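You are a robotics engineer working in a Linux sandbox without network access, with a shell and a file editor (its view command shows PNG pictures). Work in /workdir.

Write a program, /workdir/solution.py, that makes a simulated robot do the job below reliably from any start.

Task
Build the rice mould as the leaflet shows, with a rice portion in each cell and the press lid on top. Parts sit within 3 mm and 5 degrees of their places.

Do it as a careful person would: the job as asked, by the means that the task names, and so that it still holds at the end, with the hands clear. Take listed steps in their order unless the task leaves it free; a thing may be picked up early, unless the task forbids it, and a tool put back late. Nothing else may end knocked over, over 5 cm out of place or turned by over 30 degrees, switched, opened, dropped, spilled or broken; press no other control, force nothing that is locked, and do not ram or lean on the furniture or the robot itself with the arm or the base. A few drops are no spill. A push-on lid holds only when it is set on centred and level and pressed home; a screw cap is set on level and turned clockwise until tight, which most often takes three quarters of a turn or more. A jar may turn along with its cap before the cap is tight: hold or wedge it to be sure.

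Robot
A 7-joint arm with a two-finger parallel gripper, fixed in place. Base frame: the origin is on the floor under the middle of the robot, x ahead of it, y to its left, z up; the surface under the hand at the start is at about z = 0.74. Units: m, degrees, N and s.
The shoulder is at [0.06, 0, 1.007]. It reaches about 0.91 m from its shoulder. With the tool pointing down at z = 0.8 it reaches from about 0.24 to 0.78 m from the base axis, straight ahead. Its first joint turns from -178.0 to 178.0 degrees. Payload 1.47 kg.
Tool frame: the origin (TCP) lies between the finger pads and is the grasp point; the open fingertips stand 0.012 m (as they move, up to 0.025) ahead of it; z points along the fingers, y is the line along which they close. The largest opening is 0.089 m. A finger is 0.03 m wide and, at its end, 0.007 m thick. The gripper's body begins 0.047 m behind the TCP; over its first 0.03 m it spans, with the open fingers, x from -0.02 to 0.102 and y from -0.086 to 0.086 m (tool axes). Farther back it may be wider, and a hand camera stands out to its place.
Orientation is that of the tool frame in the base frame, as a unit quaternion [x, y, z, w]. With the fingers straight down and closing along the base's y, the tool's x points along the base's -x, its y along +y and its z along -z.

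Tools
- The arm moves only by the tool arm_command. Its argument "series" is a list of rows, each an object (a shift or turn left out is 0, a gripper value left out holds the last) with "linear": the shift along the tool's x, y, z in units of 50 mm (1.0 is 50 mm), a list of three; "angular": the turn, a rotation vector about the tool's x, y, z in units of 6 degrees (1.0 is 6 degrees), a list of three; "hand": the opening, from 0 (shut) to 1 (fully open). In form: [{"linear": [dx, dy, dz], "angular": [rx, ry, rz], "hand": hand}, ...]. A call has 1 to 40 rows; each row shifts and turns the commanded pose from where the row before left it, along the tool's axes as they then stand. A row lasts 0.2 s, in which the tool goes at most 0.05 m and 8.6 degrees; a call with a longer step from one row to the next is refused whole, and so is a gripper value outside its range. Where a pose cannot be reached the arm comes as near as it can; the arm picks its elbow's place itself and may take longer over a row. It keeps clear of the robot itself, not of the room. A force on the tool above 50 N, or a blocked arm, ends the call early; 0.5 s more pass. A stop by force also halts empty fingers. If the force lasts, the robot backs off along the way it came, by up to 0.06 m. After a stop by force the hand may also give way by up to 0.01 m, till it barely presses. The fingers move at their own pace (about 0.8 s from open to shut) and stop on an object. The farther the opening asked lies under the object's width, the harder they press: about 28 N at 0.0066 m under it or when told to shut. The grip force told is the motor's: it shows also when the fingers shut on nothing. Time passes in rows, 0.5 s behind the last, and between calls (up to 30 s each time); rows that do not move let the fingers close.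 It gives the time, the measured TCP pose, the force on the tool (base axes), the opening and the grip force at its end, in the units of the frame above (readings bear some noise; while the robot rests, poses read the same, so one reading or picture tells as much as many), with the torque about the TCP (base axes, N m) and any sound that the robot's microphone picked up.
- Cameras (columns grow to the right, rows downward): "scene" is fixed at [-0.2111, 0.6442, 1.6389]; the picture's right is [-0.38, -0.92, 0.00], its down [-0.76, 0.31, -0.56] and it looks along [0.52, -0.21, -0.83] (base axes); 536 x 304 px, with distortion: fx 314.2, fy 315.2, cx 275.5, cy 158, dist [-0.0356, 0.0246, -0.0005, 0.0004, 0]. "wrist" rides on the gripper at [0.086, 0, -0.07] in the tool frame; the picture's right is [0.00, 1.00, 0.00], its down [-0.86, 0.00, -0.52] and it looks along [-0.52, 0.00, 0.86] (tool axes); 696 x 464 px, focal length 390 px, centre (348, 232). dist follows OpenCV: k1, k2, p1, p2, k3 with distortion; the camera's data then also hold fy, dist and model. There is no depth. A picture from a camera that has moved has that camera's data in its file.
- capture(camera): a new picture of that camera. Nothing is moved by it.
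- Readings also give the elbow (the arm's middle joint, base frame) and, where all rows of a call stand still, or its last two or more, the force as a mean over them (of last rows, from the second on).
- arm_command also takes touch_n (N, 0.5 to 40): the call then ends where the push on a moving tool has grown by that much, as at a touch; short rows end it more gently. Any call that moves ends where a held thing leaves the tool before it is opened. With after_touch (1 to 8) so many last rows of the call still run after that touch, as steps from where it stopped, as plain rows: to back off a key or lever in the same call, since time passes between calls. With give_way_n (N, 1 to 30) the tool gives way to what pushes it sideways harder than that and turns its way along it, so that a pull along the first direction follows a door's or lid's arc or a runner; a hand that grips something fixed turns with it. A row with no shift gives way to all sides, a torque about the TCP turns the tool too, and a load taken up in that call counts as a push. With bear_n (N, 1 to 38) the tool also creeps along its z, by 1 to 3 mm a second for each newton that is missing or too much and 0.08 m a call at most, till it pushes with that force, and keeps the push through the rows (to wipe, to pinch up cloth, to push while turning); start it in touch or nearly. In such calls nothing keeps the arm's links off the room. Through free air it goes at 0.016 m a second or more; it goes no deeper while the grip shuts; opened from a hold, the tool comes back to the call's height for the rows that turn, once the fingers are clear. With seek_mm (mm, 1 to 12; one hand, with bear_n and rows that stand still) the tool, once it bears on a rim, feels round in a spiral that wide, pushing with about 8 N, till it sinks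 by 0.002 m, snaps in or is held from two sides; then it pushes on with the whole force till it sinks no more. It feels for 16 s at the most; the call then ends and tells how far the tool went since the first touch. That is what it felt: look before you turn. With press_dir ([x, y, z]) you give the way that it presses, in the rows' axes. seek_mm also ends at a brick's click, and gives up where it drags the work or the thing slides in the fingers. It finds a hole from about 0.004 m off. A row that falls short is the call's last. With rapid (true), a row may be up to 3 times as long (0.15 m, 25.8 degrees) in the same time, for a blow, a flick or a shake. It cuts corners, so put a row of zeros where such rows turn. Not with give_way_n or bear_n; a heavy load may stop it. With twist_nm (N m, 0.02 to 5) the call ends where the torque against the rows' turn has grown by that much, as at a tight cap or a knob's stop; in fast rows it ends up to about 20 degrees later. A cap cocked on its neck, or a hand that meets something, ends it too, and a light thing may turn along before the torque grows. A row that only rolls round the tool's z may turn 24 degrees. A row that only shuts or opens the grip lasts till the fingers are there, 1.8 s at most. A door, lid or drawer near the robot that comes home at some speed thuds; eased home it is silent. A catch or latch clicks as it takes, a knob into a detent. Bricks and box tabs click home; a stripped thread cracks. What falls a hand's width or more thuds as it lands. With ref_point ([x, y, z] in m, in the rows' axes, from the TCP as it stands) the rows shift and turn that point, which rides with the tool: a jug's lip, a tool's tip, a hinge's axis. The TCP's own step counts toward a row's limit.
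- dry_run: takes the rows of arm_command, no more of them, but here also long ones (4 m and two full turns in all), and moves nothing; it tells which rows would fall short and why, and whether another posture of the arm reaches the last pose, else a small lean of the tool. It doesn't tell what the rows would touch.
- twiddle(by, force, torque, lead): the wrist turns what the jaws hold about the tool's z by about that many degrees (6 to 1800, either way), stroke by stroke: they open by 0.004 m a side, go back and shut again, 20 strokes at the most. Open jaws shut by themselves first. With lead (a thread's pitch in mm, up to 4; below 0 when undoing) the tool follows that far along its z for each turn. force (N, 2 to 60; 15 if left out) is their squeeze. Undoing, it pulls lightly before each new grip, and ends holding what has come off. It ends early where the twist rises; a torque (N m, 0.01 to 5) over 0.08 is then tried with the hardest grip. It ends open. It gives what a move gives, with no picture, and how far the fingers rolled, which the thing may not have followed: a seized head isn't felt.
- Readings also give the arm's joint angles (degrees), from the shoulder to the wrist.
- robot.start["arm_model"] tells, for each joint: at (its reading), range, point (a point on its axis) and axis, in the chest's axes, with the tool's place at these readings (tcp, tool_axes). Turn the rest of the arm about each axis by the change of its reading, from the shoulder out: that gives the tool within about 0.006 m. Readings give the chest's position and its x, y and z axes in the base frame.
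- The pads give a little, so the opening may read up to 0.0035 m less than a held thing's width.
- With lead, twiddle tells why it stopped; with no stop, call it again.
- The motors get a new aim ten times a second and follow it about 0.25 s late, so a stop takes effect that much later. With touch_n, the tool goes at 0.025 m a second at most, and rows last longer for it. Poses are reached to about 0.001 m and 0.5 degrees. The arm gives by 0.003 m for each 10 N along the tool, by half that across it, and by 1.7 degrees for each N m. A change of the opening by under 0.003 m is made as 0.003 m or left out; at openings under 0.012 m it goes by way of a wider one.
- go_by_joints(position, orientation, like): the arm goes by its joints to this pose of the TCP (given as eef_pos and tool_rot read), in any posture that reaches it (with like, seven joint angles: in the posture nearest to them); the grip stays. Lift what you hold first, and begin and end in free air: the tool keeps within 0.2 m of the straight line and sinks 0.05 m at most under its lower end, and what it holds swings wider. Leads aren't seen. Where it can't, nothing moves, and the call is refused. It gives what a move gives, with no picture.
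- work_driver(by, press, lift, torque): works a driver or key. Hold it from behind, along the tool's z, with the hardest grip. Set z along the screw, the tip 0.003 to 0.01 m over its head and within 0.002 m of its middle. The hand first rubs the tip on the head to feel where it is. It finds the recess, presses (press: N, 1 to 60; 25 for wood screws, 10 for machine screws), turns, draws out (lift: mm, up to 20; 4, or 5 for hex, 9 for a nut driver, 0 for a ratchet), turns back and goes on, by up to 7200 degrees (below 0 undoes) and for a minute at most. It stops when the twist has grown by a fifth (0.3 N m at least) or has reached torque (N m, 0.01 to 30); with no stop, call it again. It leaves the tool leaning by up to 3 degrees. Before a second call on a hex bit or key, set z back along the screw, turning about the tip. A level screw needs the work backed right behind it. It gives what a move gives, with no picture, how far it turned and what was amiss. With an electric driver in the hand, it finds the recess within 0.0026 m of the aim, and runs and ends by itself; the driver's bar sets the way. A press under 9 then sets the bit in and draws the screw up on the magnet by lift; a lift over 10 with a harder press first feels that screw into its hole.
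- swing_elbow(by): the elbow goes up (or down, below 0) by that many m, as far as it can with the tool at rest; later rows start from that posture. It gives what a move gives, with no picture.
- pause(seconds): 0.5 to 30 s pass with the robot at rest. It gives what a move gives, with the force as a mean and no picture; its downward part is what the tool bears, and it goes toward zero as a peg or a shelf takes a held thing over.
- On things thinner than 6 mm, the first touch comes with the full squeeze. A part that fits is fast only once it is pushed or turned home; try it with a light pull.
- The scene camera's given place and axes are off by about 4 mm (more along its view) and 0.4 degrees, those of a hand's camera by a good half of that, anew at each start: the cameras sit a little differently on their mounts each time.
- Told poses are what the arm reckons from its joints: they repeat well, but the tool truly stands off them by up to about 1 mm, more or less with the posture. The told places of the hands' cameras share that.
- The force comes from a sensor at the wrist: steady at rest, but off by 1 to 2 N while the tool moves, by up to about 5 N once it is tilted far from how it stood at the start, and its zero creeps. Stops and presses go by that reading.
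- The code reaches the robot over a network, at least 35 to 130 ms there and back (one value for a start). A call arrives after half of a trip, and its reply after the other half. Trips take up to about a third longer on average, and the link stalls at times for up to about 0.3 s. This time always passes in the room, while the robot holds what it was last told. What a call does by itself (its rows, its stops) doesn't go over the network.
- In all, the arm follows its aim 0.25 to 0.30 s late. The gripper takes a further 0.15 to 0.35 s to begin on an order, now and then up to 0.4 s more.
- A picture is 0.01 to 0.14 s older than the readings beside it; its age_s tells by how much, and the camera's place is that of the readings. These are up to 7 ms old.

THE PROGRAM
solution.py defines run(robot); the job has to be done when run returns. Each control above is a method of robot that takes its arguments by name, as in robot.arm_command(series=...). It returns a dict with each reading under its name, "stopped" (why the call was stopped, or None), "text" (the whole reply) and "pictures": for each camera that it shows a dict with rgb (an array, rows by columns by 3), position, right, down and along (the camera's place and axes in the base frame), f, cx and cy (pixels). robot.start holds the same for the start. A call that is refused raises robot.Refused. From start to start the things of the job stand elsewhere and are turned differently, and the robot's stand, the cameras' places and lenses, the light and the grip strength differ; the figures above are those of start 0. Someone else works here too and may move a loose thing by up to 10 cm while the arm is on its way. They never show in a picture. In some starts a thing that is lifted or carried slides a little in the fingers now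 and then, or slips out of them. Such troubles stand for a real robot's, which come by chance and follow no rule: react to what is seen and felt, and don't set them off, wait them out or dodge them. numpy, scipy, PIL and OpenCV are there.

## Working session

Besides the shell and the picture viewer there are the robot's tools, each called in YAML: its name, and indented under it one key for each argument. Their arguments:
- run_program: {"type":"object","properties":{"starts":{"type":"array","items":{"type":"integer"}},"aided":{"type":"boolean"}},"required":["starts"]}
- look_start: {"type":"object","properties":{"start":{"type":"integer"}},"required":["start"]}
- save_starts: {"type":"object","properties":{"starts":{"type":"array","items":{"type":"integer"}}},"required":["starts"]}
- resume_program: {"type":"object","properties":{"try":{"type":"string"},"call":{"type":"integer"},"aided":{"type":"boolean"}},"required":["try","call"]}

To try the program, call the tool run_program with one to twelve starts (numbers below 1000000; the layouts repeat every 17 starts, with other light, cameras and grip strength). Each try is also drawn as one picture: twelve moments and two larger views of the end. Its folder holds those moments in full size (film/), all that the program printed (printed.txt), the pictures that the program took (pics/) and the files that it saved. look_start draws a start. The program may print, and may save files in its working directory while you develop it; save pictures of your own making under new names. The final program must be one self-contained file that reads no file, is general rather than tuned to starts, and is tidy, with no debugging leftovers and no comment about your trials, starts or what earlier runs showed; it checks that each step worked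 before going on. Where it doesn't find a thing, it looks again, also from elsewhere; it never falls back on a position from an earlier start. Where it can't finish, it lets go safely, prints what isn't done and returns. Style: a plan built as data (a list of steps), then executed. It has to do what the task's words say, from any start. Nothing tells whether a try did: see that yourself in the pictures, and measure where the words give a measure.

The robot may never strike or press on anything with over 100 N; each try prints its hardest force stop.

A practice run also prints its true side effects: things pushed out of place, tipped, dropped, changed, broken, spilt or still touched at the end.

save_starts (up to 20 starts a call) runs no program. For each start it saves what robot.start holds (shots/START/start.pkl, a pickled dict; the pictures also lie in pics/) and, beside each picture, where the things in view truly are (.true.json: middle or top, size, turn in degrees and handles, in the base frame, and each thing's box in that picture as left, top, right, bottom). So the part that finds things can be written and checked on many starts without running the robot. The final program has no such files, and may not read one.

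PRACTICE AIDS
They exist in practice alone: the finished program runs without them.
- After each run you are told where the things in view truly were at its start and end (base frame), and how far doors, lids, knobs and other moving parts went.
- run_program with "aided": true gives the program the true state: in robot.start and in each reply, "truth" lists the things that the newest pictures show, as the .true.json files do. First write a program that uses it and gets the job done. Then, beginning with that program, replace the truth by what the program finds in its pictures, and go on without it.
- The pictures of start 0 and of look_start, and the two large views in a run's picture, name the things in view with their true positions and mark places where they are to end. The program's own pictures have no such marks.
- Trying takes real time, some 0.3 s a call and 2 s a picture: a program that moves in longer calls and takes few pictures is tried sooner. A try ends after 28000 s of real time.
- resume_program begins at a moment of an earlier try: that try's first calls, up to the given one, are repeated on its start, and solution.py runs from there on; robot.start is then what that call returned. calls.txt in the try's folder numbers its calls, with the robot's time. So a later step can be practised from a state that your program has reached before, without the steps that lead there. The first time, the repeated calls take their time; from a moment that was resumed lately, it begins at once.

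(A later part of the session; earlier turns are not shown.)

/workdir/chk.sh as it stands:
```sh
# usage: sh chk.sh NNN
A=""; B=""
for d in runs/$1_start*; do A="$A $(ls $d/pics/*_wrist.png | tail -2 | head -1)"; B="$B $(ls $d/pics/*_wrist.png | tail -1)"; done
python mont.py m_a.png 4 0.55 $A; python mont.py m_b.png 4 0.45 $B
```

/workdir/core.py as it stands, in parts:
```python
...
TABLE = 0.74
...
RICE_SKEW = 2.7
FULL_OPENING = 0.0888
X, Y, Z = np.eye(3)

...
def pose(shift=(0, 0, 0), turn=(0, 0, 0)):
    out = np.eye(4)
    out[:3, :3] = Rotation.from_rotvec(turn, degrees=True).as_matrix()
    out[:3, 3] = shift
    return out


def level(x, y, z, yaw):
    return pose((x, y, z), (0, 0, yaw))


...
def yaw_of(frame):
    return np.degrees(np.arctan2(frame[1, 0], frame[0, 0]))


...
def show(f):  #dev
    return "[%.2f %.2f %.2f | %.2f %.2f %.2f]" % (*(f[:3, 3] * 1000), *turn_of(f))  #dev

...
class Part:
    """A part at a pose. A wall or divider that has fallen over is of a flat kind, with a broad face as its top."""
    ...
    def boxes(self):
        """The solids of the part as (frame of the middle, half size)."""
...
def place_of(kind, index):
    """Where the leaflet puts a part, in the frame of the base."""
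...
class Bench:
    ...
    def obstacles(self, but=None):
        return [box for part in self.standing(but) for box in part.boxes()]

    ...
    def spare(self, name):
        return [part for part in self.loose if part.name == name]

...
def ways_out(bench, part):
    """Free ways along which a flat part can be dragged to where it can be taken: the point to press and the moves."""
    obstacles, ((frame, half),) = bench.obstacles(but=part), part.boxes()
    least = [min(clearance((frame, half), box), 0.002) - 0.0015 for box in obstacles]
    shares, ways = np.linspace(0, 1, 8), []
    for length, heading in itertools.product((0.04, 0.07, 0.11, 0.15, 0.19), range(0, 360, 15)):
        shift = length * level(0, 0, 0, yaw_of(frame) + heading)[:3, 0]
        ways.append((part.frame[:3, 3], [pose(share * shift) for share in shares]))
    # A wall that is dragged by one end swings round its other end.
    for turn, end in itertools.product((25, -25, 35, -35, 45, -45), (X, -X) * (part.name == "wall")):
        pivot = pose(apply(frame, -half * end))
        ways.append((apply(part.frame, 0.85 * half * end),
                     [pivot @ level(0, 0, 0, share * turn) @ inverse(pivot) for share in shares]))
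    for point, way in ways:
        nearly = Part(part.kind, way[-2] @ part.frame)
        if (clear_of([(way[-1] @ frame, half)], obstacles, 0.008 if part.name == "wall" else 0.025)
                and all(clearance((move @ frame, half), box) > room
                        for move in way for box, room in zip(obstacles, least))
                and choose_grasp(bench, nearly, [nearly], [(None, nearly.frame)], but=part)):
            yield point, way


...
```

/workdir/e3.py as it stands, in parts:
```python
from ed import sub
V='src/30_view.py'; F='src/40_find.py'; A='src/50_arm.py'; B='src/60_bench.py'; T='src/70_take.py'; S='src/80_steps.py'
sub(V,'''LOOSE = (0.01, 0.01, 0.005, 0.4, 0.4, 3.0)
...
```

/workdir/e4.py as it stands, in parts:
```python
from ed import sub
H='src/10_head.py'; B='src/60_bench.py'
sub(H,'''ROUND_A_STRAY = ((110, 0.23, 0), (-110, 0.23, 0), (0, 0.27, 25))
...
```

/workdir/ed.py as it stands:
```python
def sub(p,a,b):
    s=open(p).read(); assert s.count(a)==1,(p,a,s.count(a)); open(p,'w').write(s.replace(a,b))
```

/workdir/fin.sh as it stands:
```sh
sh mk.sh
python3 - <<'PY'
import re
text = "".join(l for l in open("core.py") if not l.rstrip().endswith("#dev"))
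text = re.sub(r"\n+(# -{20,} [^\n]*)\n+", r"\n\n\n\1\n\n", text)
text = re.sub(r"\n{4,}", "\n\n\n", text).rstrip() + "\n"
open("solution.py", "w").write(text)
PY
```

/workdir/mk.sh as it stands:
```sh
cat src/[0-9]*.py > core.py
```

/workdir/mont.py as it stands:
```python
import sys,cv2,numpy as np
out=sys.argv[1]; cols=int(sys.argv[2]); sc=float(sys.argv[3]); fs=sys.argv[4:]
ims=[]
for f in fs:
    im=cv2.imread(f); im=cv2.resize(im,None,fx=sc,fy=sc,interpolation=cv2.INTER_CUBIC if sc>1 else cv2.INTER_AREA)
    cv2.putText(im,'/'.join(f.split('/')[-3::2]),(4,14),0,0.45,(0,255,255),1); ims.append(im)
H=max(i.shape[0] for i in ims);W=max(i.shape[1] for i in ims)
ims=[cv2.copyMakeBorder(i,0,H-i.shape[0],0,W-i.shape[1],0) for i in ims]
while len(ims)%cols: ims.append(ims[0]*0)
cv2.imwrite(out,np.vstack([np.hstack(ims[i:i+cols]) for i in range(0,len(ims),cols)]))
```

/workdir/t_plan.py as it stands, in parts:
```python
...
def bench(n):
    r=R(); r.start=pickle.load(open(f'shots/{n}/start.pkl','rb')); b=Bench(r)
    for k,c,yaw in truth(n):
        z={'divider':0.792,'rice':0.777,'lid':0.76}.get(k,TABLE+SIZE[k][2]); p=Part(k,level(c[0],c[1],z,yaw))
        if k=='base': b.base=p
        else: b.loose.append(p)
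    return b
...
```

View /workdir/o.png

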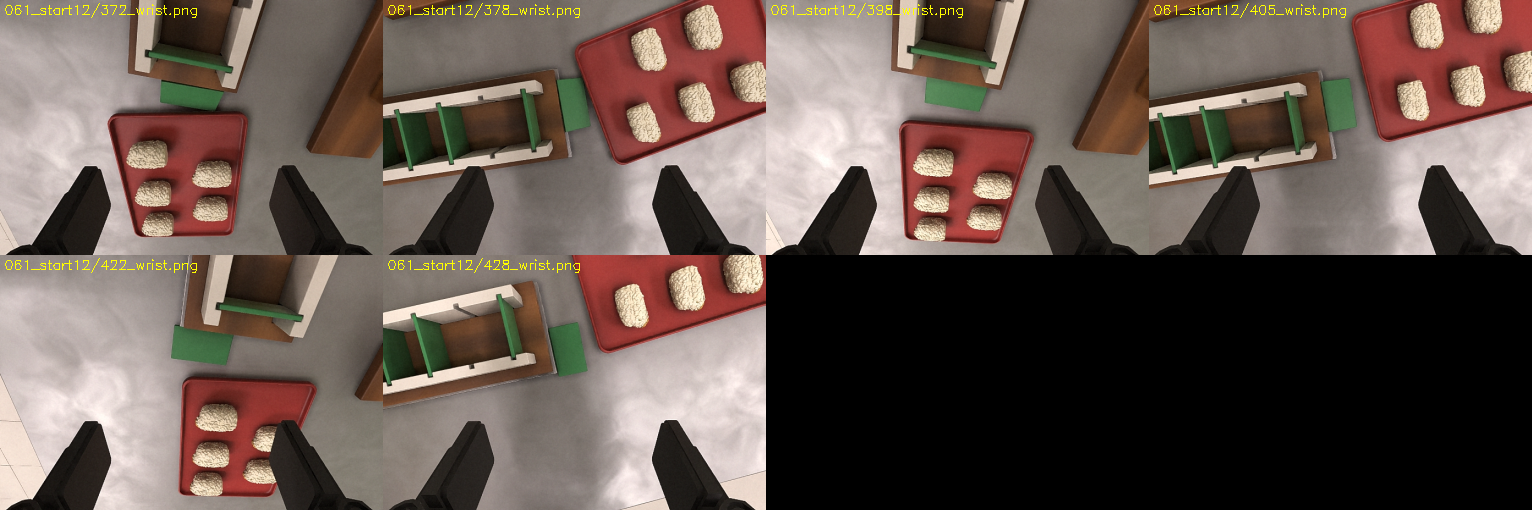

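```bash
cd /workdir && python - <<'E'
from ed import sub
sub('src/70_take.py','''    obstacles, ((frame, half),) = bench.obstacles(but=part), part.boxes()
''','''    tray = [(level(*rice.frame[:2, 3], TABLE, yaw_of(rice.frame)), TRAY_REACH) for rice in bench.spare("rice")]
    obstacles, ((frame, half),) = bench.obstacles(but=part) + tray, part.boxes()
''')
sub('src/10_head.py','''FULL_OPENING = 0.0888
''','''# How far the tray may reach round and under a portion on it.
TRAY_REACH = np.array([0.05, 0.075, 0.012])
FULL_OPENING = 0.0888
''')
E
sh mk.sh && cat > t_tray.py <<'E'
from core import *
import core
from t_plan import bench
core.note=lambda *a: None
b=bench(12)
for i,w in enumerate(b.spare('wall')): b.loose.remove(w); b.built['wall',i]=place_of('wall',i)
print([round(yaw_of(r.frame)) for r in b.spare('rice')])
p=Part('flat divider',pose((.50651,-.10264,.75313),(29.86,-0.47,-3.29))); b.loose.append(p)
for k,(pt,way) in zip(range(6),ways_out(b,p)): print(show(way[-1]))
E
OMP_NUM_THREADS=1 python t_tray.py; OMP_NUM_THREADS=1 timeout 500 python t_hem.py 3 12 6 | cut -c1-200
```

```text
[7, 7, 7, 7, 7]
[-189.69 10.81 0.00 | 0.00 0.00 0.00]
[-186.03 -38.65 0.00 | 0.00 0.00 0.00]
3 r0.42 ledge 2s; r0.45 ledge 2s; r0.61 slide 0.07 lean 0 ok 7s; r0.44 ledge 2s; r0.25 ledge 2s
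12 r0.35 ledge 2s; r0.44 ledge 2s; r0.51 ledge 2s; r0.54 ledge 2s; r0.35 ledge 2s
6 r0.28 ledge 1s; r0.49 ledge 0s; r0.57 ledge 1s; r0.61 ledge 0s; r0.46 ledge 1s
```

```bash
cd /workdir && sh fin.sh && awk 'length>120' solution.py; python -c "import solution"; grep -nE "note\(|#dev|truth|OPT|CLOCK|dump\(| show\(" solution.py; wc -l solution.py; cp solution.py final_062.py; rm -rf src_ctx10; cp -r src src_ctx10; diff final_053.py solution.py; python -m pyflakes solution.py 2>&1 | head
```

```text
1921 solution.py
41a42,43
> # How far the tray may reach round and under a portion on it.
> TRAY_REACH = np.array([0.05, 0.075, 0.012])
1224a1227,1233
>     def find_rack(self, near):
>         """Find the rack anew. If a fallen part hides its outline, it is still kept clear of where it was last seen."""
>         before = self.spare("rack")
>         self.restock({"rack": 1}, near)
>         if not self.spare("rack"):
>             self.loose += before
> 
1230c1239
<             self.restock({"rack": 1}, near)
---
>             self.find_rack(near)
1253c1262
<         self.restock({"rack": 1}, near)
---
>         self.find_rack(near)
1490,1491c1499,1500
<         if arm.move(raised(tool, -growth - 0.004), step=0.001, touch_n=2):
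<             tool = raised(tool, arm.tool[2, 3] + growth - 0.0005 - tool[2, 3])
---
>         arm.move(raised(tool, -growth - 0.004), step=0.001, touch_n=2)
>         tool = raised(tool, arm.tool[2, 3] + growth - 0.0005 - tool[2, 3])
1575,1576c1584,1586
<     """Straight ways, as lists of shifts, along which a flat part can slide into the open without being stopped."""
<     obstacles, ((frame, half),) = bench.obstacles(but=part), part.boxes()
---
>     """Free ways along which a flat part can be dragged to where it can be taken: the point to press and the moves."""
>     tray = [(level(*rice.frame[:2, 3], TABLE, yaw_of(rice.frame)), TRAY_REACH) for rice in bench.spare("rice")]
>     obstacles, ((frame, half),) = bench.obstacles(but=part) + tray, part.boxes()
1578,1585c1588,1603
<     for length, heading in itertools.product((0.04, 0.07, 0.11), range(0, 360, 15)):
<         end = length * level(0, 0, 0, yaw_of(frame) + heading)[:3, 0]
<         way = [pose(shift) for shift in np.linspace(0 * end, end, 8)]
<         in_reach = 0.3 < bench.joints.radius(frame[:3, 3] + end) < 0.7
<         if (in_reach and clear_of([(way[-1] @ frame, half)], obstacles, 0.025)
<                 and all(clearance((shift @ frame, half), box) > room
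<                         for shift in way for box, room in zip(obstacles, least))):
<             yield way
---
>     shares, ways = np.linspace(0, 1, 8), []
>     for length, heading in itertools.product((0.04, 0.07, 0.11, 0.15, 0.19), range(0, 360, 15)):
>         shift = length * level(0, 0, 0, yaw_of(frame) + heading)[:3, 0]
>         ways.append((part.frame[:3, 3], [pose(share * shift) for share in shares]))
>     # A wall that is dragged by one end swings round its other end.
>     for turn, end in itertools.product((25, -25, 35, -35, 45, -45), (X, -X) * (part.name == "wall")):
>         pivot = pose(apply(frame, -half * end))
>         ways.append((apply(part.frame, 0.85 * half * end),
>                      [pivot @ level(0, 0, 0, share * turn) @ inverse(pivot) for share in shares]))
>     for point, way in ways:
>         nearly = Part(part.kind, way[-2] @ part.frame)
>         if (clear_of([(way[-1] @ frame, half)], obstacles, 0.008 if part.name == "wall" else 0.025)
>                 and all(clearance((move @ frame, half), box) > room
>                         for move in way for box, room in zip(obstacles, least))
>                 and choose_grasp(bench, nearly, [nearly], [(None, nearly.frame)], but=part)):
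>             yield point, way
1589,1593c1607,1611
<     """Drag a flat part that lies hemmed in into the open, under the shut fingertips. Returns where to look for it."""
<     arm, obstacles, top = bench.arm, bench.obstacles(but=part), part.frame[:3, 3]
<     for way, lean in itertools.product(ways_out(bench, part), (0, 15, 30)):
<         slants = [pose((0, 0, 0.004 * (lean > 0)), (0, pitch, 0)) @ DOWN for pitch in {lean, -lean}]
<         tools = [level(*top, yaw) @ slant @ pose(-Z * fingertip(0)) for yaw in range(0, 360, 30) for slant in slants]
---
>     """Drag a flat part that is hemmed in or far off into the open, with shut fingers. Returns where to look for it."""
>     arm, obstacles = bench.arm, bench.obstacles(but=part)
>     for (point, way), lean in ((one, lean) for one in ways_out(bench, part) for lean in (0, 15, 30, 45)):
>         slants = [pose((0, 0, 0.015 * np.sin(np.radians(lean))), (0, pitch, 0)) @ DOWN for pitch in {lean, -lean}]
>         tools = [level(*point, yaw) @ slant @ pose(-Z * fingertip(0)) for yaw in range(0, 360, 30) for slant in slants]
1595c1613,1614
<                    if all(has_room(bench, raised(shift @ tool, 0.003), 0, obstacles) for shift in way)]
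---
>                    if bench.joints.near_enough(tool)
>                    and all(has_room(bench, raised(move @ tool, 0.003), 0, obstacles) for move in way)]
1600c1619,1620
<                 arm.move(way[-1] @ arm.goal, step=0.004, bear_n=4, press_dir=(-arm.goal[2, :3]).tolist())
---
>                 arm.move(*[move @ arm.goal for move in way], step=0.006, bear_n=4,
>                          press_dir=(-arm.goal[2, :3]).tolist())
1602,1603c1622,1623
<             return apply(way[-1], top)
<     return top
---
>             return (way[-1] @ part.frame)[:3, 3]
>     return part.frame[:3, 3]
1606,1607c1626,1627
< def fetch(bench, name, indices):
<     """Take a loose part of that name for one of these places: the easiest that can be had."""
---
> def fetch(bench, name, index):
>     """Take a loose part of that name for this one of its places: the easiest that can be had."""
1611c1631,1637
<     places = [(index, bench.place(name, index) @ level(0, 0, 0, turn)) for index in indices for turn in turns]
---
>     places = [(index, bench.place(name, index) @ level(0, 0, 0, turn)) for turn in turns]
> 
>     def misses(part):
>         return sum(gap(part.frame, frame) < 0.02 for frame in bench.reached_for)
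> 
>     def can_slide(part):
>         return part.flat and lowest(part.boxes()) < TABLE + 0.01
1615,1616c1641
<         in_way = part.flat or bench.base.covers(part.frame[:3, 3])
<         missed = sum(gap(part.frame, frame) < 0.02 for frame in bench.reached_for)
---
>         in_way = (part.flat or bench.base.covers(part.frame[:3, 3])) and misses(part) < 2
1618c1643
<         return not in_way, missed, crowded, bench.joints.radius(part.frame[:3, 3])
---
>         return not in_way, misses(part), crowded, bench.joints.radius(part.frame[:3, 3])
1620a1646,1647
>         if can_slide(part) and misses(part) >= 3:
>             continue
1628,1629c1655
<         on_table = part.flat and lowest(part.boxes()) < TABLE + 0.005
<         bench.look_again(name, slide_out(bench, part) if on_table else part.frame[:3, 3])
---
>         bench.look_again(name, slide_out(bench, part) if can_slide(part) else part.frame[:3, 3])
1827c1853,1855
<     bench.base = found[0]
---
>     # The far groove is filled first, which leaves the near side free as a ledge for a wall that has fallen over.
>     either_way = [Part("base", found[0].frame @ turn) for turn in (np.eye(4), HALF_TURN)]
>     bench.base = max(either_way, key=lambda base: bench.joints.radius((base.frame @ place_of("wall", 0))[:3, 3]))
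1845,1846c1873,1874
< def build(bench, name, indices, count):
<     """Build in parts of that name, at these places, until so many of them sit there."""
---
> def build(bench, name, index):
>     """Build in a part of that name at this one of its places, after putting right what an earlier try has left."""
1853,1854c1881
<     free = [index for index in indices if (name, index) not in bench.built]
<     if len(indices) - len(free) < count:
---
>     if (name, index) not in bench.built:
1856c1883
<             fetch(bench, name, free)
---
>             fetch(bench, name, index)
1859c1886
<         verify(bench, name, bench.grasp.place)
---
>         verify(bench, name, index)
1871,1874c1898,1901
<         + [(f"wall {count}", build, ("wall", (0, 1), count)) for count in (1, 2)]
<         + [(f"divider {index + 1}", build, ("divider", (index,), 1)) for index in (0, 5, 2, 3, 1, 4)]
<         + [(f"rice portion {index + 1}", build, ("rice", (index,), 1)) for index in range(5)]
<         + [("press lid", build, ("lid", (0,), 1))])
---
>         + [(f"wall {index + 1}", build, ("wall", index)) for index in (0, 1)]
>         + [(f"divider {index + 1}", build, ("divider", index)) for index in (0, 5, 2, 3, 1, 4)]
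>         + [(f"rice portion {index + 1}", build, ("rice", index)) for index in range(5)]
>         + [("press lid", build, ("lid", 0))])
1891c1918
<         if not attempt(robot, bench, name, step, arguments, tries=7):
---
>         if not attempt(robot, bench, name, step, arguments, tries=9):
python3.13: No module named pyflakes
```

run_program:
  starts: [200,207,208,209,210,211,212,213,214,215,216,217]

```text
start 200: the program ran to its end; ended at 456 s after 324 calls; force stops 0; side effects: none; picture: runs/062_start200/film.png
truly, at the start (base frame, m): mould base middle [0.585, 0.058, 0.753], turned -92.0 degrees; slotted wall middle [0.738, 0.395, 0.765], turned -61.0 degrees; slotted wall middle [0.627, 0.375, 0.765], turned 85.0 degrees; divider middle [0.512, 0.432, 0.772], turned -79.0 degrees; divider middle [0.518, 0.396, 0.772], turned -79.0 degrees; divider middle [0.525, 0.361, 0.772], turned -79.0 degrees; divider middle [0.532, 0.325, 0.772], turned -79.0 degrees; divider middle [0.538, 0.29, 0.772], turned -79.0 degrees; divider middle [0.545, 0.255, 0.772], turned -79.0 degrees; rice portion middle [0.494, -0.222, 0.76], turned -81.0 degrees; rice portion middle [0.505, -0.291, 0.76], turned -81.0 degrees; rice portion middle [0.515, -0.36, 0.76], turned -81.0 degrees; rice portion middle [0.581, -0.244, 0.76], turned -81.0 degrees; rice portion middle [0.591, -0.313, 0.76], turned -81.0 degrees; press lid middle [0.739, 0.005, 0.764], turned -100.0 degrees; red tray middle [0.545, -0.285, 0.745], turned -81.0 degrees
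truly, at the end (base frame, m): mould base middle [0.585, 0.058, 0.753], turned -92.0 degrees; slotted wall middle [0.549, 0.06, 0.781], turned 88.0 degrees; slotted wall middle [0.62, 0.057, 0.781], turned -92.0 degrees; divider middle [0.589, 0.173, 0.786], turned -92.0 degrees; press lid middle [0.586, 0.059, 0.824], turned -92.0 degrees; divider rack middle [0.529, 0.344, 0.751], turned -80.0 degrees; mould leaflet middle [0.979, 0.006, 0.873], turned -90.0 degrees; red tray middle [0.545, -0.285, 0.745], turned -82.0 degrees

start 207: the program ran to its end; ended at 478 s after 337 calls; force stops 0; side effects: none; picture: runs/062_start207/film.png
truly, at the start (base frame, m): mould base middle [0.493, -0.064, 0.753], turned 10.0 degrees; slotted wall middle [0.716, 0.339, 0.765], turned -90.0 degrees; slotted wall middle [0.615, 0.339, 0.765], turned 74.0 degrees; divider middle [0.457, 0.39, 0.772], turned -77.0 degrees; divider middle [0.466, 0.355, 0.772], turned -77.0 degrees; divider middle [0.474, 0.32, 0.772], turned -77.0 degrees; divider middle [0.482, 0.285, 0.772], turned -77.0 degrees; divider middle [0.491, 0.25, 0.772], turned -77.0 degrees; divider middle [0.499, 0.215, 0.772], turned -77.0 degrees; rice portion middle [0.537, -0.236, 0.76], turned -91.0 degrees; rice portion middle [0.536, -0.306, 0.76], turned -91.0 degrees; rice portion middle [0.535, -0.376, 0.76], turned -91.0 degrees; rice portion middle [0.618, -0.272, 0.76], turned -91.0 degrees; rice portion middle [0.617, -0.342, 0.76], turned -91.0 degrees; press lid middle [0.585, 0.105, 0.764], turned -10.0 degrees; divider rack middle [0.478, 0.302, 0.751], turned -77.0 degrees
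truly, at the end (base frame, m): mould base middle [0.493, -0.064, 0.753], turned 10.0 degrees; slotted wall middle [0.488, -0.03, 0.781], turned 9.0 degrees; slotted wall middle [0.5, -0.099, 0.781], turned -171.0 degrees; press lid middle [0.494, -0.065, 0.824], turned 9.0 degrees; red tray middle [0.577, -0.307, 0.745], turned -91.0 degrees
wall 2: the wall is not in the fingers

start 208: the program ran to its end; ended at 473 s after 331 calls; force stops 0; side effects: none; picture: runs/062_start208/film.png
truly, at the start (base frame, m): mould base middle [0.433, 0.116, 0.753], turned 175.0 degrees; slotted wall middle [0.683, 0.365, 0.765], turned -113.0 degrees; slotted wall middle [0.575, 0.341, 0.765], turned 91.0 degrees; divider middle [0.495, 0.478, 0.772], turned -109.0 degrees; divider middle [0.483, 0.444, 0.772], turned -109.0 degrees; divider middle [0.471, 0.41, 0.772], turned -109.0 degrees; divider middle [0.46, 0.376, 0.772], turned -109.0 degrees; divider middle [0.448, 0.342, 0.772], turned -109.0 degrees; divider middle [0.436, 0.308, 0.772], turned -109.0 degrees; rice portion middle [0.538, -0.165, 0.76], turned -86.0 degrees; rice portion middle [0.543, -0.234, 0.76], turned -86.0 degrees; rice portion middle [0.548, -0.304, 0.76], turned -86.0 degrees; rice portion middle [0.622, -0.193, 0.76], turned -86.0 degrees; rice portion middle [0.627, -0.263, 0.76], turned -86.0 degrees; press lid middle [0.682, 0.059, 0.764], turned -79.0 degrees; red tray middle [0.584, -0.231, 0.745], turned -86.0 degrees
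truly, at the end (base frame, m): mould base middle [0.433, 0.116, 0.753], turned 175.0 degrees; slotted wall middle [0.435, 0.151, 0.781], turned -5.0 degrees; press lid middle [0.432, 0.115, 0.824], turned -6.0 degrees; divider rack middle [0.465, 0.393, 0.751], turned -109.0 degrees
rice portion 3: the rice is not where it was

start 209: the program ran to its end; ended at 501 s after 338 calls; force stops 0; side effects: none; picture: runs/062_start209/film.png
truly, at the start (base frame, m): mould base middle [0.46, 0.059, 0.753], turned -94.0 degrees; slotted wall middle [0.593, 0.335, 0.765], turned -87.0 degrees; slotted wall middle [0.659, 0.336, 0.765], turned 76.0 degrees; divider middle [0.348, 0.458, 0.772], turned -82.0 degrees; divider middle [0.353, 0.422, 0.772], turned -82.0 degrees; divider middle [0.358, 0.386, 0.772], turned -82.0 degrees; divider middle [0.363, 0.351, 0.772], turned -82.0 degrees; divider middle [0.368, 0.315, 0.772], turned -82.0 degrees; divider middle [0.373, 0.279, 0.772], turned -82.0 degrees; rice portion middle [0.389, -0.196, 0.76], turned -87.0 degrees; rice portion middle [0.393, -0.266, 0.76], turned -87.0 degrees; rice portion middle [0.396, -0.336, 0.76], turned -87.0 degrees; rice portion middle [0.473, -0.227, 0.76], turned -87.0 degrees; rice portion middle [0.476, -0.297, 0.76], turned -87.0 degrees; press lid middle [0.616, -0.055, 0.764], turned -79.0 degrees; divider rack middle [0.36, 0.369, 0.751], turned -82.0 degrees
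truly, at the end (base frame, m): mould base middle [0.46, 0.059, 0.753], turned -94.0 degrees; slotted wall middle [0.496, 0.057, 0.781], turned -94.0 degrees; slotted wall middle [0.426, 0.062, 0.781], turned 86.0 degrees; divider middle [0.452, -0.055, 0.786], turned -94.0 degrees; press lid middle [0.461, 0.059, 0.824], turned 86.0 degrees; red tray middle [0.434, -0.264, 0.745], turned -87.0 degrees; divider rack middle [0.361, 0.366, 0.751], turned -83.0 degrees; mould leaflet middle [0.879, -0.043, 0.873], turned -83.0 degrees
wall 2: the wall does not go in

start 210: the program ran to its end; ended at 517 s after 332 calls; force stops 0; side effects: none; picture: runs/062_start210/film.png
truly, at the start (base frame, m): mould base middle [0.534, 0.026, 0.753], turned -22.0 degrees; slotted wall middle [0.853, 0.356, 0.765], turned -112.0 degrees; slotted wall middle [0.735, 0.375, 0.765], turned 89.0 degrees; divider middle [0.602, 0.425, 0.772], turned -127.0 degrees; divider middle [0.58, 0.396, 0.772], turned -127.0 degrees; divider middle [0.559, 0.367, 0.772], turned -127.0 degrees; divider middle [0.538, 0.338, 0.772], turned -127.0 degrees; divider middle [0.516, 0.309, 0.772], turned -127.0 degrees; divider middle [0.495, 0.28, 0.772], turned -127.0 degrees; rice portion middle [0.667, -0.174, 0.76], turned -110.0 degrees; rice portion middle [0.642, -0.24, 0.76], turned -110.0 degrees; rice portion middle [0.618, -0.305, 0.76], turned -110.0 degrees; rice portion middle [0.731, -0.235, 0.76], turned -110.0 degrees; rice portion middle [0.707, -0.301, 0.76], turned -110.0 degrees; press lid middle [0.785, 0.081, 0.764], turned -82.0 degrees; divider rack middle [0.548, 0.353, 0.751], turned -127.0 degrees
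truly, at the end (base frame, m): mould base middle [0.534, 0.026, 0.753], turned -22.0 degrees; slotted wall middle [0.521, -0.006, 0.781], turned 158.0 degrees; slotted wall middle [0.547, 0.059, 0.781], turned -22.0 degrees; press lid middle [0.534, 0.026, 0.824], turned -22.0 degrees; divider rack middle [0.546, 0.349, 0.751], turned -127.0 degrees; red tray middle [0.681, -0.254, 0.745], turned -110.0 degrees

start 211: the program ran to its end; ended at 483 s after 328 calls; force stops 0; side effects: none; picture: runs/062_start211/film.png
truly, at the start (base frame, m): mould base middle [0.59, 0.057, 0.753], turned 12.0 degrees; slotted wall middle [0.632, 0.408, 0.765], turned -84.0 degrees; slotted wall middle [0.587, 0.359, 0.765], turned 92.0 degrees; divider middle [0.509, 0.46, 0.772], turned -107.0 degrees; divider middle [0.498, 0.425, 0.772], turned -107.0 degrees; divider middle [0.488, 0.391, 0.772], turned -107.0 degrees; divider middle [0.477, 0.356, 0.772], turned -107.0 degrees; divider middle [0.466, 0.322, 0.772], turned -107.0 degrees; divider middle [0.455, 0.288, 0.772], turned -107.0 degrees; rice portion middle [0.516, -0.163, 0.76], turned -63.0 degrees; rice portion middle [0.547, -0.226, 0.76], turned -63.0 degrees; rice portion middle [0.578, -0.289, 0.76], turned -63.0 degrees; rice portion middle [0.605, -0.158, 0.76], turned -63.0 degrees; rice portion middle [0.636, -0.221, 0.76], turned -63.0 degrees; press lid middle [0.723, 0.342, 0.764], turned 84.0 degrees; red tray middle [0.584, -0.208, 0.745], turned -63.0 degrees
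truly, at the end (base frame, m): mould base middle [0.59, 0.057, 0.753], turned 12.0 degrees; slotted wall middle [0.583, 0.091, 0.781], turned 12.0 degrees; slotted wall middle [0.598, 0.023, 0.781], turned -168.0 degrees; press lid middle [0.59, 0.057, 0.824], turned 12.0 degrees; red tray middle [0.584, -0.208, 0.745], turned -63.0 degrees; mould leaflet middle [0.916, 0.017, 0.873], turned -92.0 degrees; divider rack middle [0.481, 0.369, 0.751], turned -107.0 degrees

start 212: the program ran to its end; ended at 436 s after 316 calls; force stops 0; side effects: none; picture: runs/062_start212/film.png
truly, at the start (base frame, m): mould base middle [0.392, -0.055, 0.753], turned 65.0 degrees; slotted wall middle [0.625, 0.248, 0.765], turned -93.0 degrees; slotted wall middle [0.582, 0.275, 0.765], turned 90.0 degrees; divider middle [0.435, 0.326, 0.772], turned -88.0 degrees; divider middle [0.437, 0.29, 0.772], turned -88.0 degrees; divider middle [0.438, 0.254, 0.772], turned -88.0 degrees; divider middle [0.439, 0.218, 0.772], turned -88.0 degrees; divider middle [0.441, 0.182, 0.772], turned -88.0 degrees; divider middle [0.442, 0.146, 0.772], turned -88.0 degrees; rice portion middle [0.415, -0.308, 0.76], turned -103.0 degrees; rice portion middle [0.399, -0.377, 0.76], turned -103.0 degrees; rice portion middle [0.382, -0.445, 0.76], turned -103.0 degrees; rice portion middle [0.486, -0.362, 0.76], turned -103.0 degrees; rice portion middle [0.47, -0.43, 0.76], turned -103.0 degrees; press lid middle [0.608, -0.087, 0.764], turned -107.0 degrees; divider rack middle [0.439, 0.236, 0.751], turned -88.0 degrees
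truly, at the end (base frame, m): mould base middle [0.392, -0.055, 0.753], turned 65.0 degrees; slotted wall middle [0.361, -0.039, 0.781], turned 65.0 degrees; slotted wall middle [0.424, -0.069, 0.781], turned -115.0 degrees; divider middle [0.343, -0.159, 0.786], turned -115.0 degrees; press lid middle [0.393, -0.055, 0.824], turned -115.0 degrees; divider rack middle [0.439, 0.236, 0.751], turned -88.0 degrees; red tray middle [0.438, -0.386, 0.745], turned -103.0 degrees

start 213: the program ran to its end; ended at 551 s after 370 calls; force stops 0; side effects: none; picture: runs/062_start213/film.png
truly, at the start (base frame, m): mould base middle [0.671, -0.049, 0.753], turned -100.0 degrees; slotted wall middle [0.893, 0.226, 0.765], turned -88.0 degrees; slotted wall middle [0.811, 0.294, 0.765], turned 68.0 degrees; divider middle [0.662, 0.341, 0.772], turned -96.0 degrees; divider middle [0.659, 0.305, 0.772], turned -96.0 degrees; divider middle [0.655, 0.269, 0.772], turned -96.0 degrees; divider middle [0.651, 0.234, 0.772], turned -96.0 degrees; divider middle [0.647, 0.198, 0.772], turned -96.0 degrees; divider middle [0.644, 0.162, 0.772], turned -96.0 degrees; rice portion middle [0.545, -0.293, 0.76], turned -87.0 degrees; rice portion middle [0.548, -0.363, 0.76], turned -87.0 degrees; rice portion middle [0.552, -0.433, 0.76], turned -87.0 degrees; rice portion middle [0.628, -0.324, 0.76], turned -87.0 degrees; rice portion middle [0.632, -0.394, 0.76], turned -87.0 degrees; press lid middle [0.86, -0.074, 0.764], turned -95.0 degrees; divider rack middle [0.653, 0.251, 0.751], turned -96.0 degrees
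truly, at the end (base frame, m): mould base middle [0.671, -0.049, 0.753], turned -100.0 degrees; slotted wall middle [0.637, -0.042, 0.781], turned 80.0 degrees; slotted wall middle [0.706, -0.055, 0.781], turned -100.0 degrees; divider middle [0.651, -0.162, 0.786], turned -100.0 degrees; press lid middle [0.671, -0.049, 0.824], turned 80.0 degrees; divider rack middle [0.653, 0.251, 0.751], turned -96.0 degrees; red tray middle [0.589, -0.361, 0.745], turned -87.0 degrees; mould leaflet middle [1.071, -0.155, 0.873], turned -87.0 degrees
rice portion 5: the rice is not in the fingers

start 214: the program ran to its end; ended at 499 s after 322 calls; force stops 0; side effects: none; picture: runs/062_start214/film.png
truly, at the start (base frame, m): mould base middle [0.526, -0.09, 0.753], turned -50.0 degrees; slotted wall middle [0.766, 0.162, 0.765], turned -93.0 degrees; slotted wall middle [0.718, 0.193, 0.765], turned 88.0 degrees; divider middle [0.512, 0.285, 0.772], turned -61.0 degrees; divider middle [0.53, 0.253, 0.772], turned -61.0 degrees; divider middle [0.548, 0.222, 0.772], turned -61.0 degrees; divider middle [0.565, 0.19, 0.772], turned -61.0 degrees; divider middle [0.583, 0.159, 0.772], turned -61.0 degrees; divider middle [0.601, 0.128, 0.772], turned -61.0 degrees; rice portion middle [0.555, -0.38, 0.76], turned -74.0 degrees; rice portion middle [0.575, -0.448, 0.76], turned -74.0 degrees; rice portion middle [0.594, -0.515, 0.76], turned -74.0 degrees; rice portion middle [0.644, -0.391, 0.76], turned -74.0 degrees; rice portion middle [0.663, -0.458, 0.76], turned -74.0 degrees; press lid middle [0.815, -0.126, 0.764], turned -101.0 degrees; divider rack middle [0.556, 0.206, 0.751], turned -61.0 degrees
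truly, at the end (base frame, m): mould base middle [0.526, -0.09, 0.753], turned -50.0 degrees; slotted wall middle [0.499, -0.113, 0.781], turned 130.0 degrees; slotted wall middle [0.553, -0.067, 0.781], turned -50.0 degrees; press lid middle [0.525, -0.092, 0.824], turned 130.0 degrees; divider rack middle [0.556, 0.208, 0.751], turned -61.0 degrees; red tray middle [0.614, -0.436, 0.745], turned -74.0 degrees

start 215: the program ran to its end; ended at 467 s after 326 calls; force stops 0; side effects: none; picture: runs/062_start215/film.png
truly, at the start (base frame, m): mould base middle [0.487, -0.025, 0.753], turned -175.0 degrees; slotted wall middle [0.708, 0.245, 0.765], turned -85.0 degrees; slotted wall middle [0.654, 0.198, 0.765], turned 85.0 degrees; divider middle [0.554, 0.3, 0.772], turned -107.0 degrees; divider middle [0.544, 0.266, 0.772], turned -107.0 degrees; divider middle [0.533, 0.231, 0.772], turned -107.0 degrees; divider middle [0.523, 0.197, 0.772], turned -107.0 degrees; divider middle [0.513, 0.162, 0.772], turned -107.0 degrees; divider middle [0.503, 0.128, 0.772], turned -107.0 degrees; rice portion middle [0.588, -0.328, 0.76], turned -92.0 degrees; rice portion middle [0.586, -0.398, 0.76], turned -92.0 degrees; rice portion middle [0.584, -0.468, 0.76], turned -92.0 degrees; rice portion middle [0.669, -0.365, 0.76], turned -92.0 degrees; rice portion middle [0.667, -0.435, 0.76], turned -92.0 degrees; press lid middle [0.751, -0.095, 0.764], turned -111.0 degrees; divider rack middle [0.528, 0.214, 0.751], turned -107.0 degrees
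truly, at the end (base frame, m): mould base middle [0.487, -0.025, 0.753], turned -175.0 degrees; slotted wall middle [0.491, -0.06, 0.781], turned -175.0 degrees; slotted wall middle [0.485, 0.01, 0.781], turned 5.0 degrees; press lid middle [0.488, -0.026, 0.824], turned -175.0 degrees; divider rack middle [0.527, 0.211, 0.751], turned -106.0 degrees; red tray middle [0.627, -0.399, 0.745], turned -92.0 degrees

start 216: the program ran to its end; ended at 449 s after 317 calls; force stops 0; side effects: none; picture: runs/062_start216/film.png
truly, at the start (base frame, m): mould base middle [0.513, 0.063, 0.753], turned -95.0 degrees; slotted wall middle [0.637, 0.331, 0.765], turned -97.0 degrees; slotted wall middle [0.585, 0.365, 0.765], turned 90.0 degrees; divider middle [0.396, 0.43, 0.772], turned -57.0 degrees; divider middle [0.416, 0.4, 0.772], turned -57.0 degrees; divider middle [0.436, 0.37, 0.772], turned -57.0 degrees; divider middle [0.456, 0.34, 0.772], turned -57.0 degrees; divider middle [0.476, 0.31, 0.772], turned -57.0 degrees; divider middle [0.495, 0.28, 0.772], turned -57.0 degrees; rice portion middle [0.463, -0.183, 0.76], turned -83.0 degrees; rice portion middle [0.472, -0.252, 0.76], turned -83.0 degrees; rice portion middle [0.481, -0.322, 0.76], turned -83.0 degrees; rice portion middle [0.548, -0.207, 0.76], turned -83.0 degrees; rice portion middle [0.557, -0.276, 0.76], turned -83.0 degrees; press lid middle [0.71, -0.03, 0.764], turned 90.0 degrees; red tray middle [0.512, -0.247, 0.745], turned -83.0 degrees
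truly, at the end (base frame, m): mould base middle [0.513, 0.063, 0.753], turned -95.0 degrees; slotted wall middle [0.478, 0.067, 0.781], turned 85.0 degrees; slotted wall middle [0.548, 0.061, 0.781], turned -95.0 degrees; divider middle [0.523, 0.178, 0.786], turned -95.0 degrees; press lid middle [0.514, 0.063, 0.824], turned -94.0 degrees; mould leaflet middle [0.877, 0.087, 0.873], turned -89.0 degrees; divider rack middle [0.446, 0.355, 0.751], turned -57.0 degrees; red tray middle [0.512, -0.247, 0.745], turned -83.0 degrees

start 217: the program ran to its end; ended at 467 s after 332 calls; force stops 0; side effects: none; picture: runs/062_start217/film.png
truly, at the start (base frame, m): mould base middle [0.585, 0.058, 0.753], turned -92.0 degrees; slotted wall middle [0.738, 0.395, 0.765], turned -61.0 degrees; slotted wall middle [0.627, 0.375, 0.765], turned 85.0 degrees; divider middle [0.512, 0.432, 0.772], turned -79.0 degrees; divider middle [0.518, 0.396, 0.772], turned -79.0 degrees; divider middle [0.525, 0.361, 0.772], turned -79.0 degrees; divider middle [0.532, 0.325, 0.772], turned -79.0 degrees; divider middle [0.538, 0.29, 0.772], turned -79.0 degrees; divider middle [0.545, 0.255, 0.772], turned -79.0 degrees; rice portion middle [0.494, -0.222, 0.76], turned -81.0 degrees; rice portion middle [0.505, -0.291, 0.76], turned -81.0 degrees; rice portion middle [0.515, -0.36, 0.76], turned -81.0 degrees; rice portion middle [0.581, -0.244, 0.76], turned -81.0 degrees; rice portion middle [0.591, -0.313, 0.76], turned -81.0 degrees; press lid middle [0.739, 0.005, 0.764], turned -100.0 degrees; divider rack middle [0.528, 0.343, 0.751], turned -79.0 degrees
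truly, at the end (base frame, m): mould base middle [0.585, 0.058, 0.753], turned -92.0 degrees; slotted wall middle [0.549, 0.06, 0.781], turned 88.0 degrees; slotted wall middle [0.619, 0.057, 0.781], turned -92.0 degrees; divider middle [0.589, 0.174, 0.786], turned -92.0 degrees; press lid middle [0.585, 0.059, 0.824], turned -92.0 degrees; divider rack middle [0.529, 0.341, 0.751], turned -80.0 degrees; mould leaflet middle [0.979, 0.006, 0.873], turned -90.0 degrees; red tray middle [0.545, -0.285, 0.745], turned -81.0 degrees
rice portion 2: the rice is not where it was
```

```bash
cd /workdir && sh chk.sh 062; awk '$2>55 && $2<150' runs/062_start209/calls.txt | cut -c1-150 | head -70
```

```text
31 55.2 s go_by_joints
32 57.0 s arm_command
33 58.1 s pause
34 58.2 s capture
35 59.6 s arm_command
36 62.7 s arm_command
37 63.8 s pause
38 63.9 s capture
39 65.0 s arm_command
40 67.5 s arm_command
41 68.9 s arm_command
42 69.9 s arm_command
43 72.1 s arm_command
44 72.2 s capture
45 73.1 s arm_command
46 75.6 s go_by_joints
47 77.6 s arm_command
48 78.7 s pause
49 78.7 s capture
50 81.2 s arm_command
51 83.6 s arm_command
52 85.0 s arm_command
53 85.8 s arm_command
54 87.8 s arm_command
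55 89.6 s go_by_joints
56 90.6 s arm_command
57 91.7 s pause
58 92.0 s capture
59 93.5 s arm_command
60 96.5 s arm_command
61 97.6 s pause
62 97.7 s capture
63 98.8 s arm_command
64 100.5 s arm_command
65 105.8 s arm_command
66 106.6 s arm_command
67 107.7 s arm_command
68 116.3 s arm_command
69 118.1 s arm_command
70 119.0 s arm_command
71 120.2 s arm_command
72 121.0 s arm_command
73 122.2 s arm_command
74 124.5 s go_by_joints
75 125.6 s pause
76 125.7 s capture
77 129.2 s go_by_joints
78 130.3 s arm_command
79 131.3 s pause
80 131.4 s capture
81 133.0 s arm_command
82 136.1 s arm_command
83 137.1 s pause
84 137.2 s capture
85 138.3 s arm_command
86 140.8 s arm_command
87 142.2 s arm_command
88 143.2 s arm_command
89 145.6 s arm_command
90 145.7 s capture
91 146.6 s arm_command
92 149.6 s go_by_joints
```

View /workdir/m_a.png

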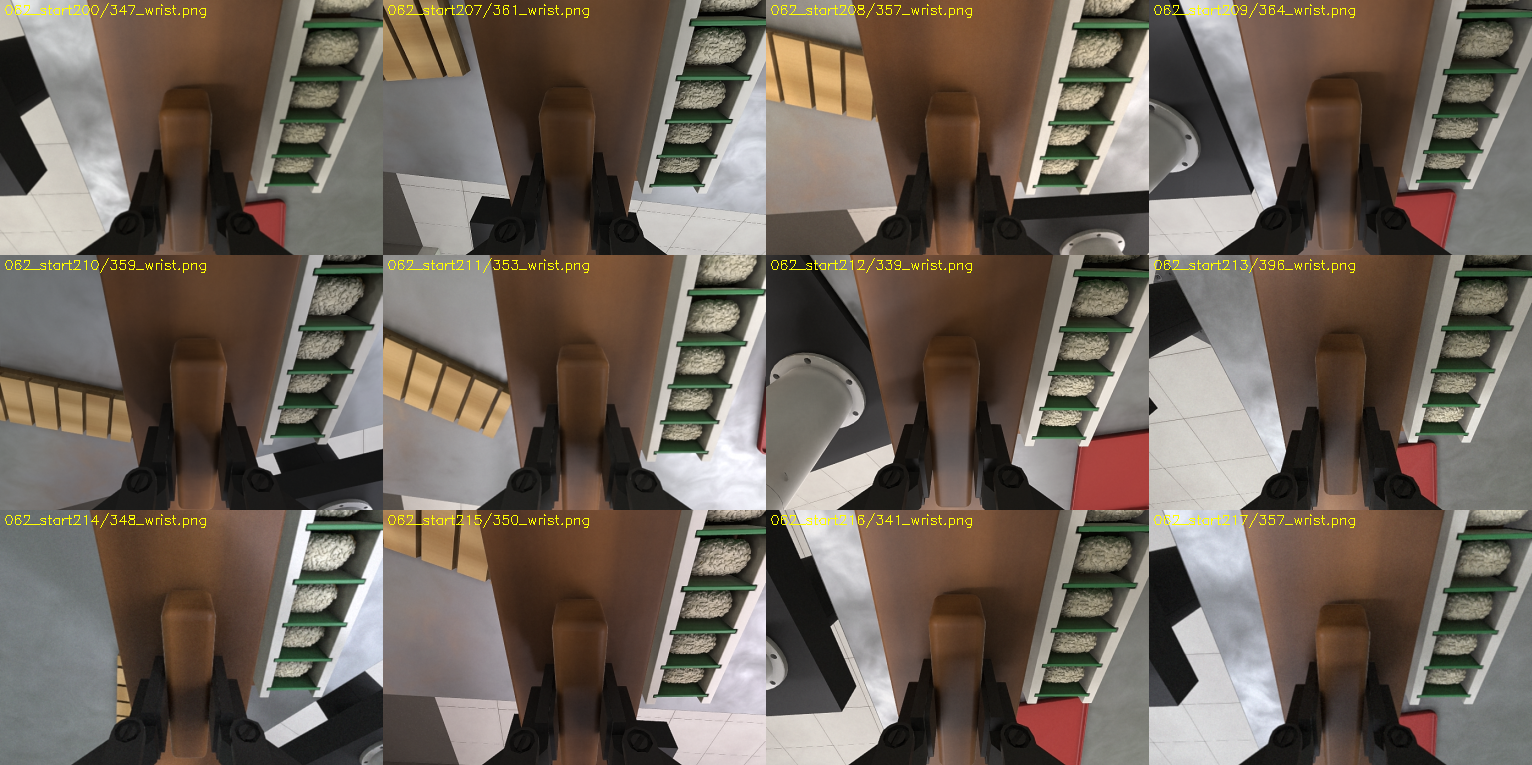

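View /workdir/m_b.png

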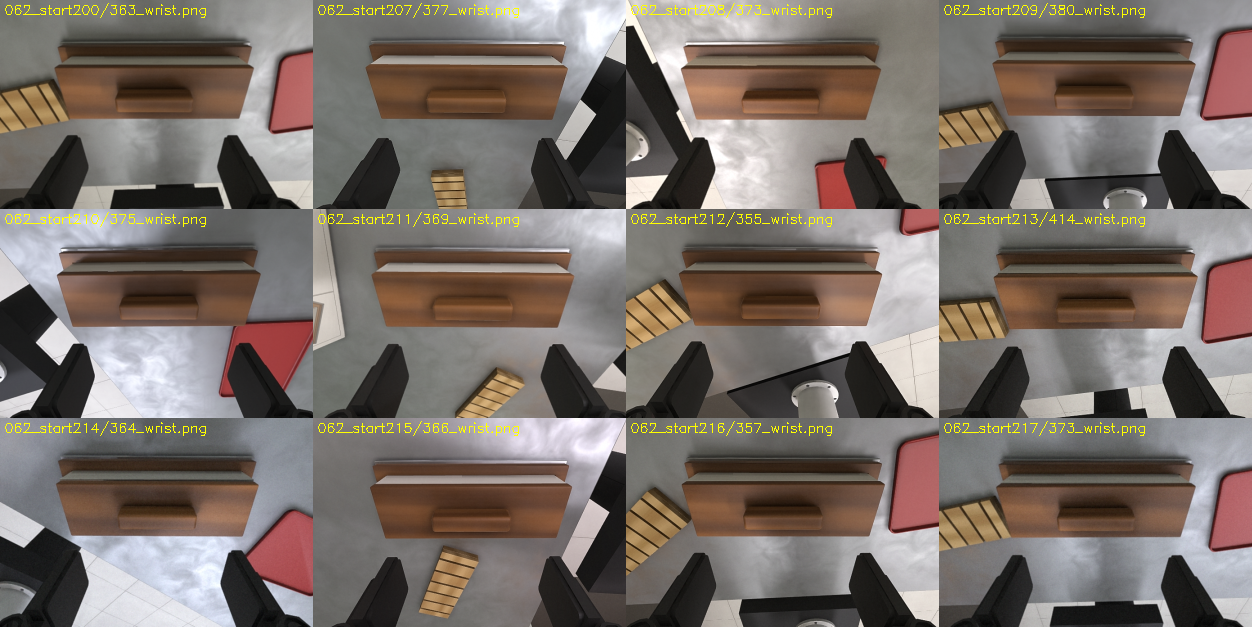

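```bash
cd /workdir && cmp solution.py final_062.py && echo same && python -c "import solution; print('import ok')" && wc -l solution.py && awk 'length>120' solution.py | wc -l && grep -nE "note\(|#dev|truth|OPT|CLOCK|dump\(| show\(|open\(" solution.py; ls runs | tail -3; ls runs/062
```

```text
same
import ok
1921 solution.py
0
062_start215
062_start216
062_start217ls: cannot access 'runs/062': No such file or directory
```

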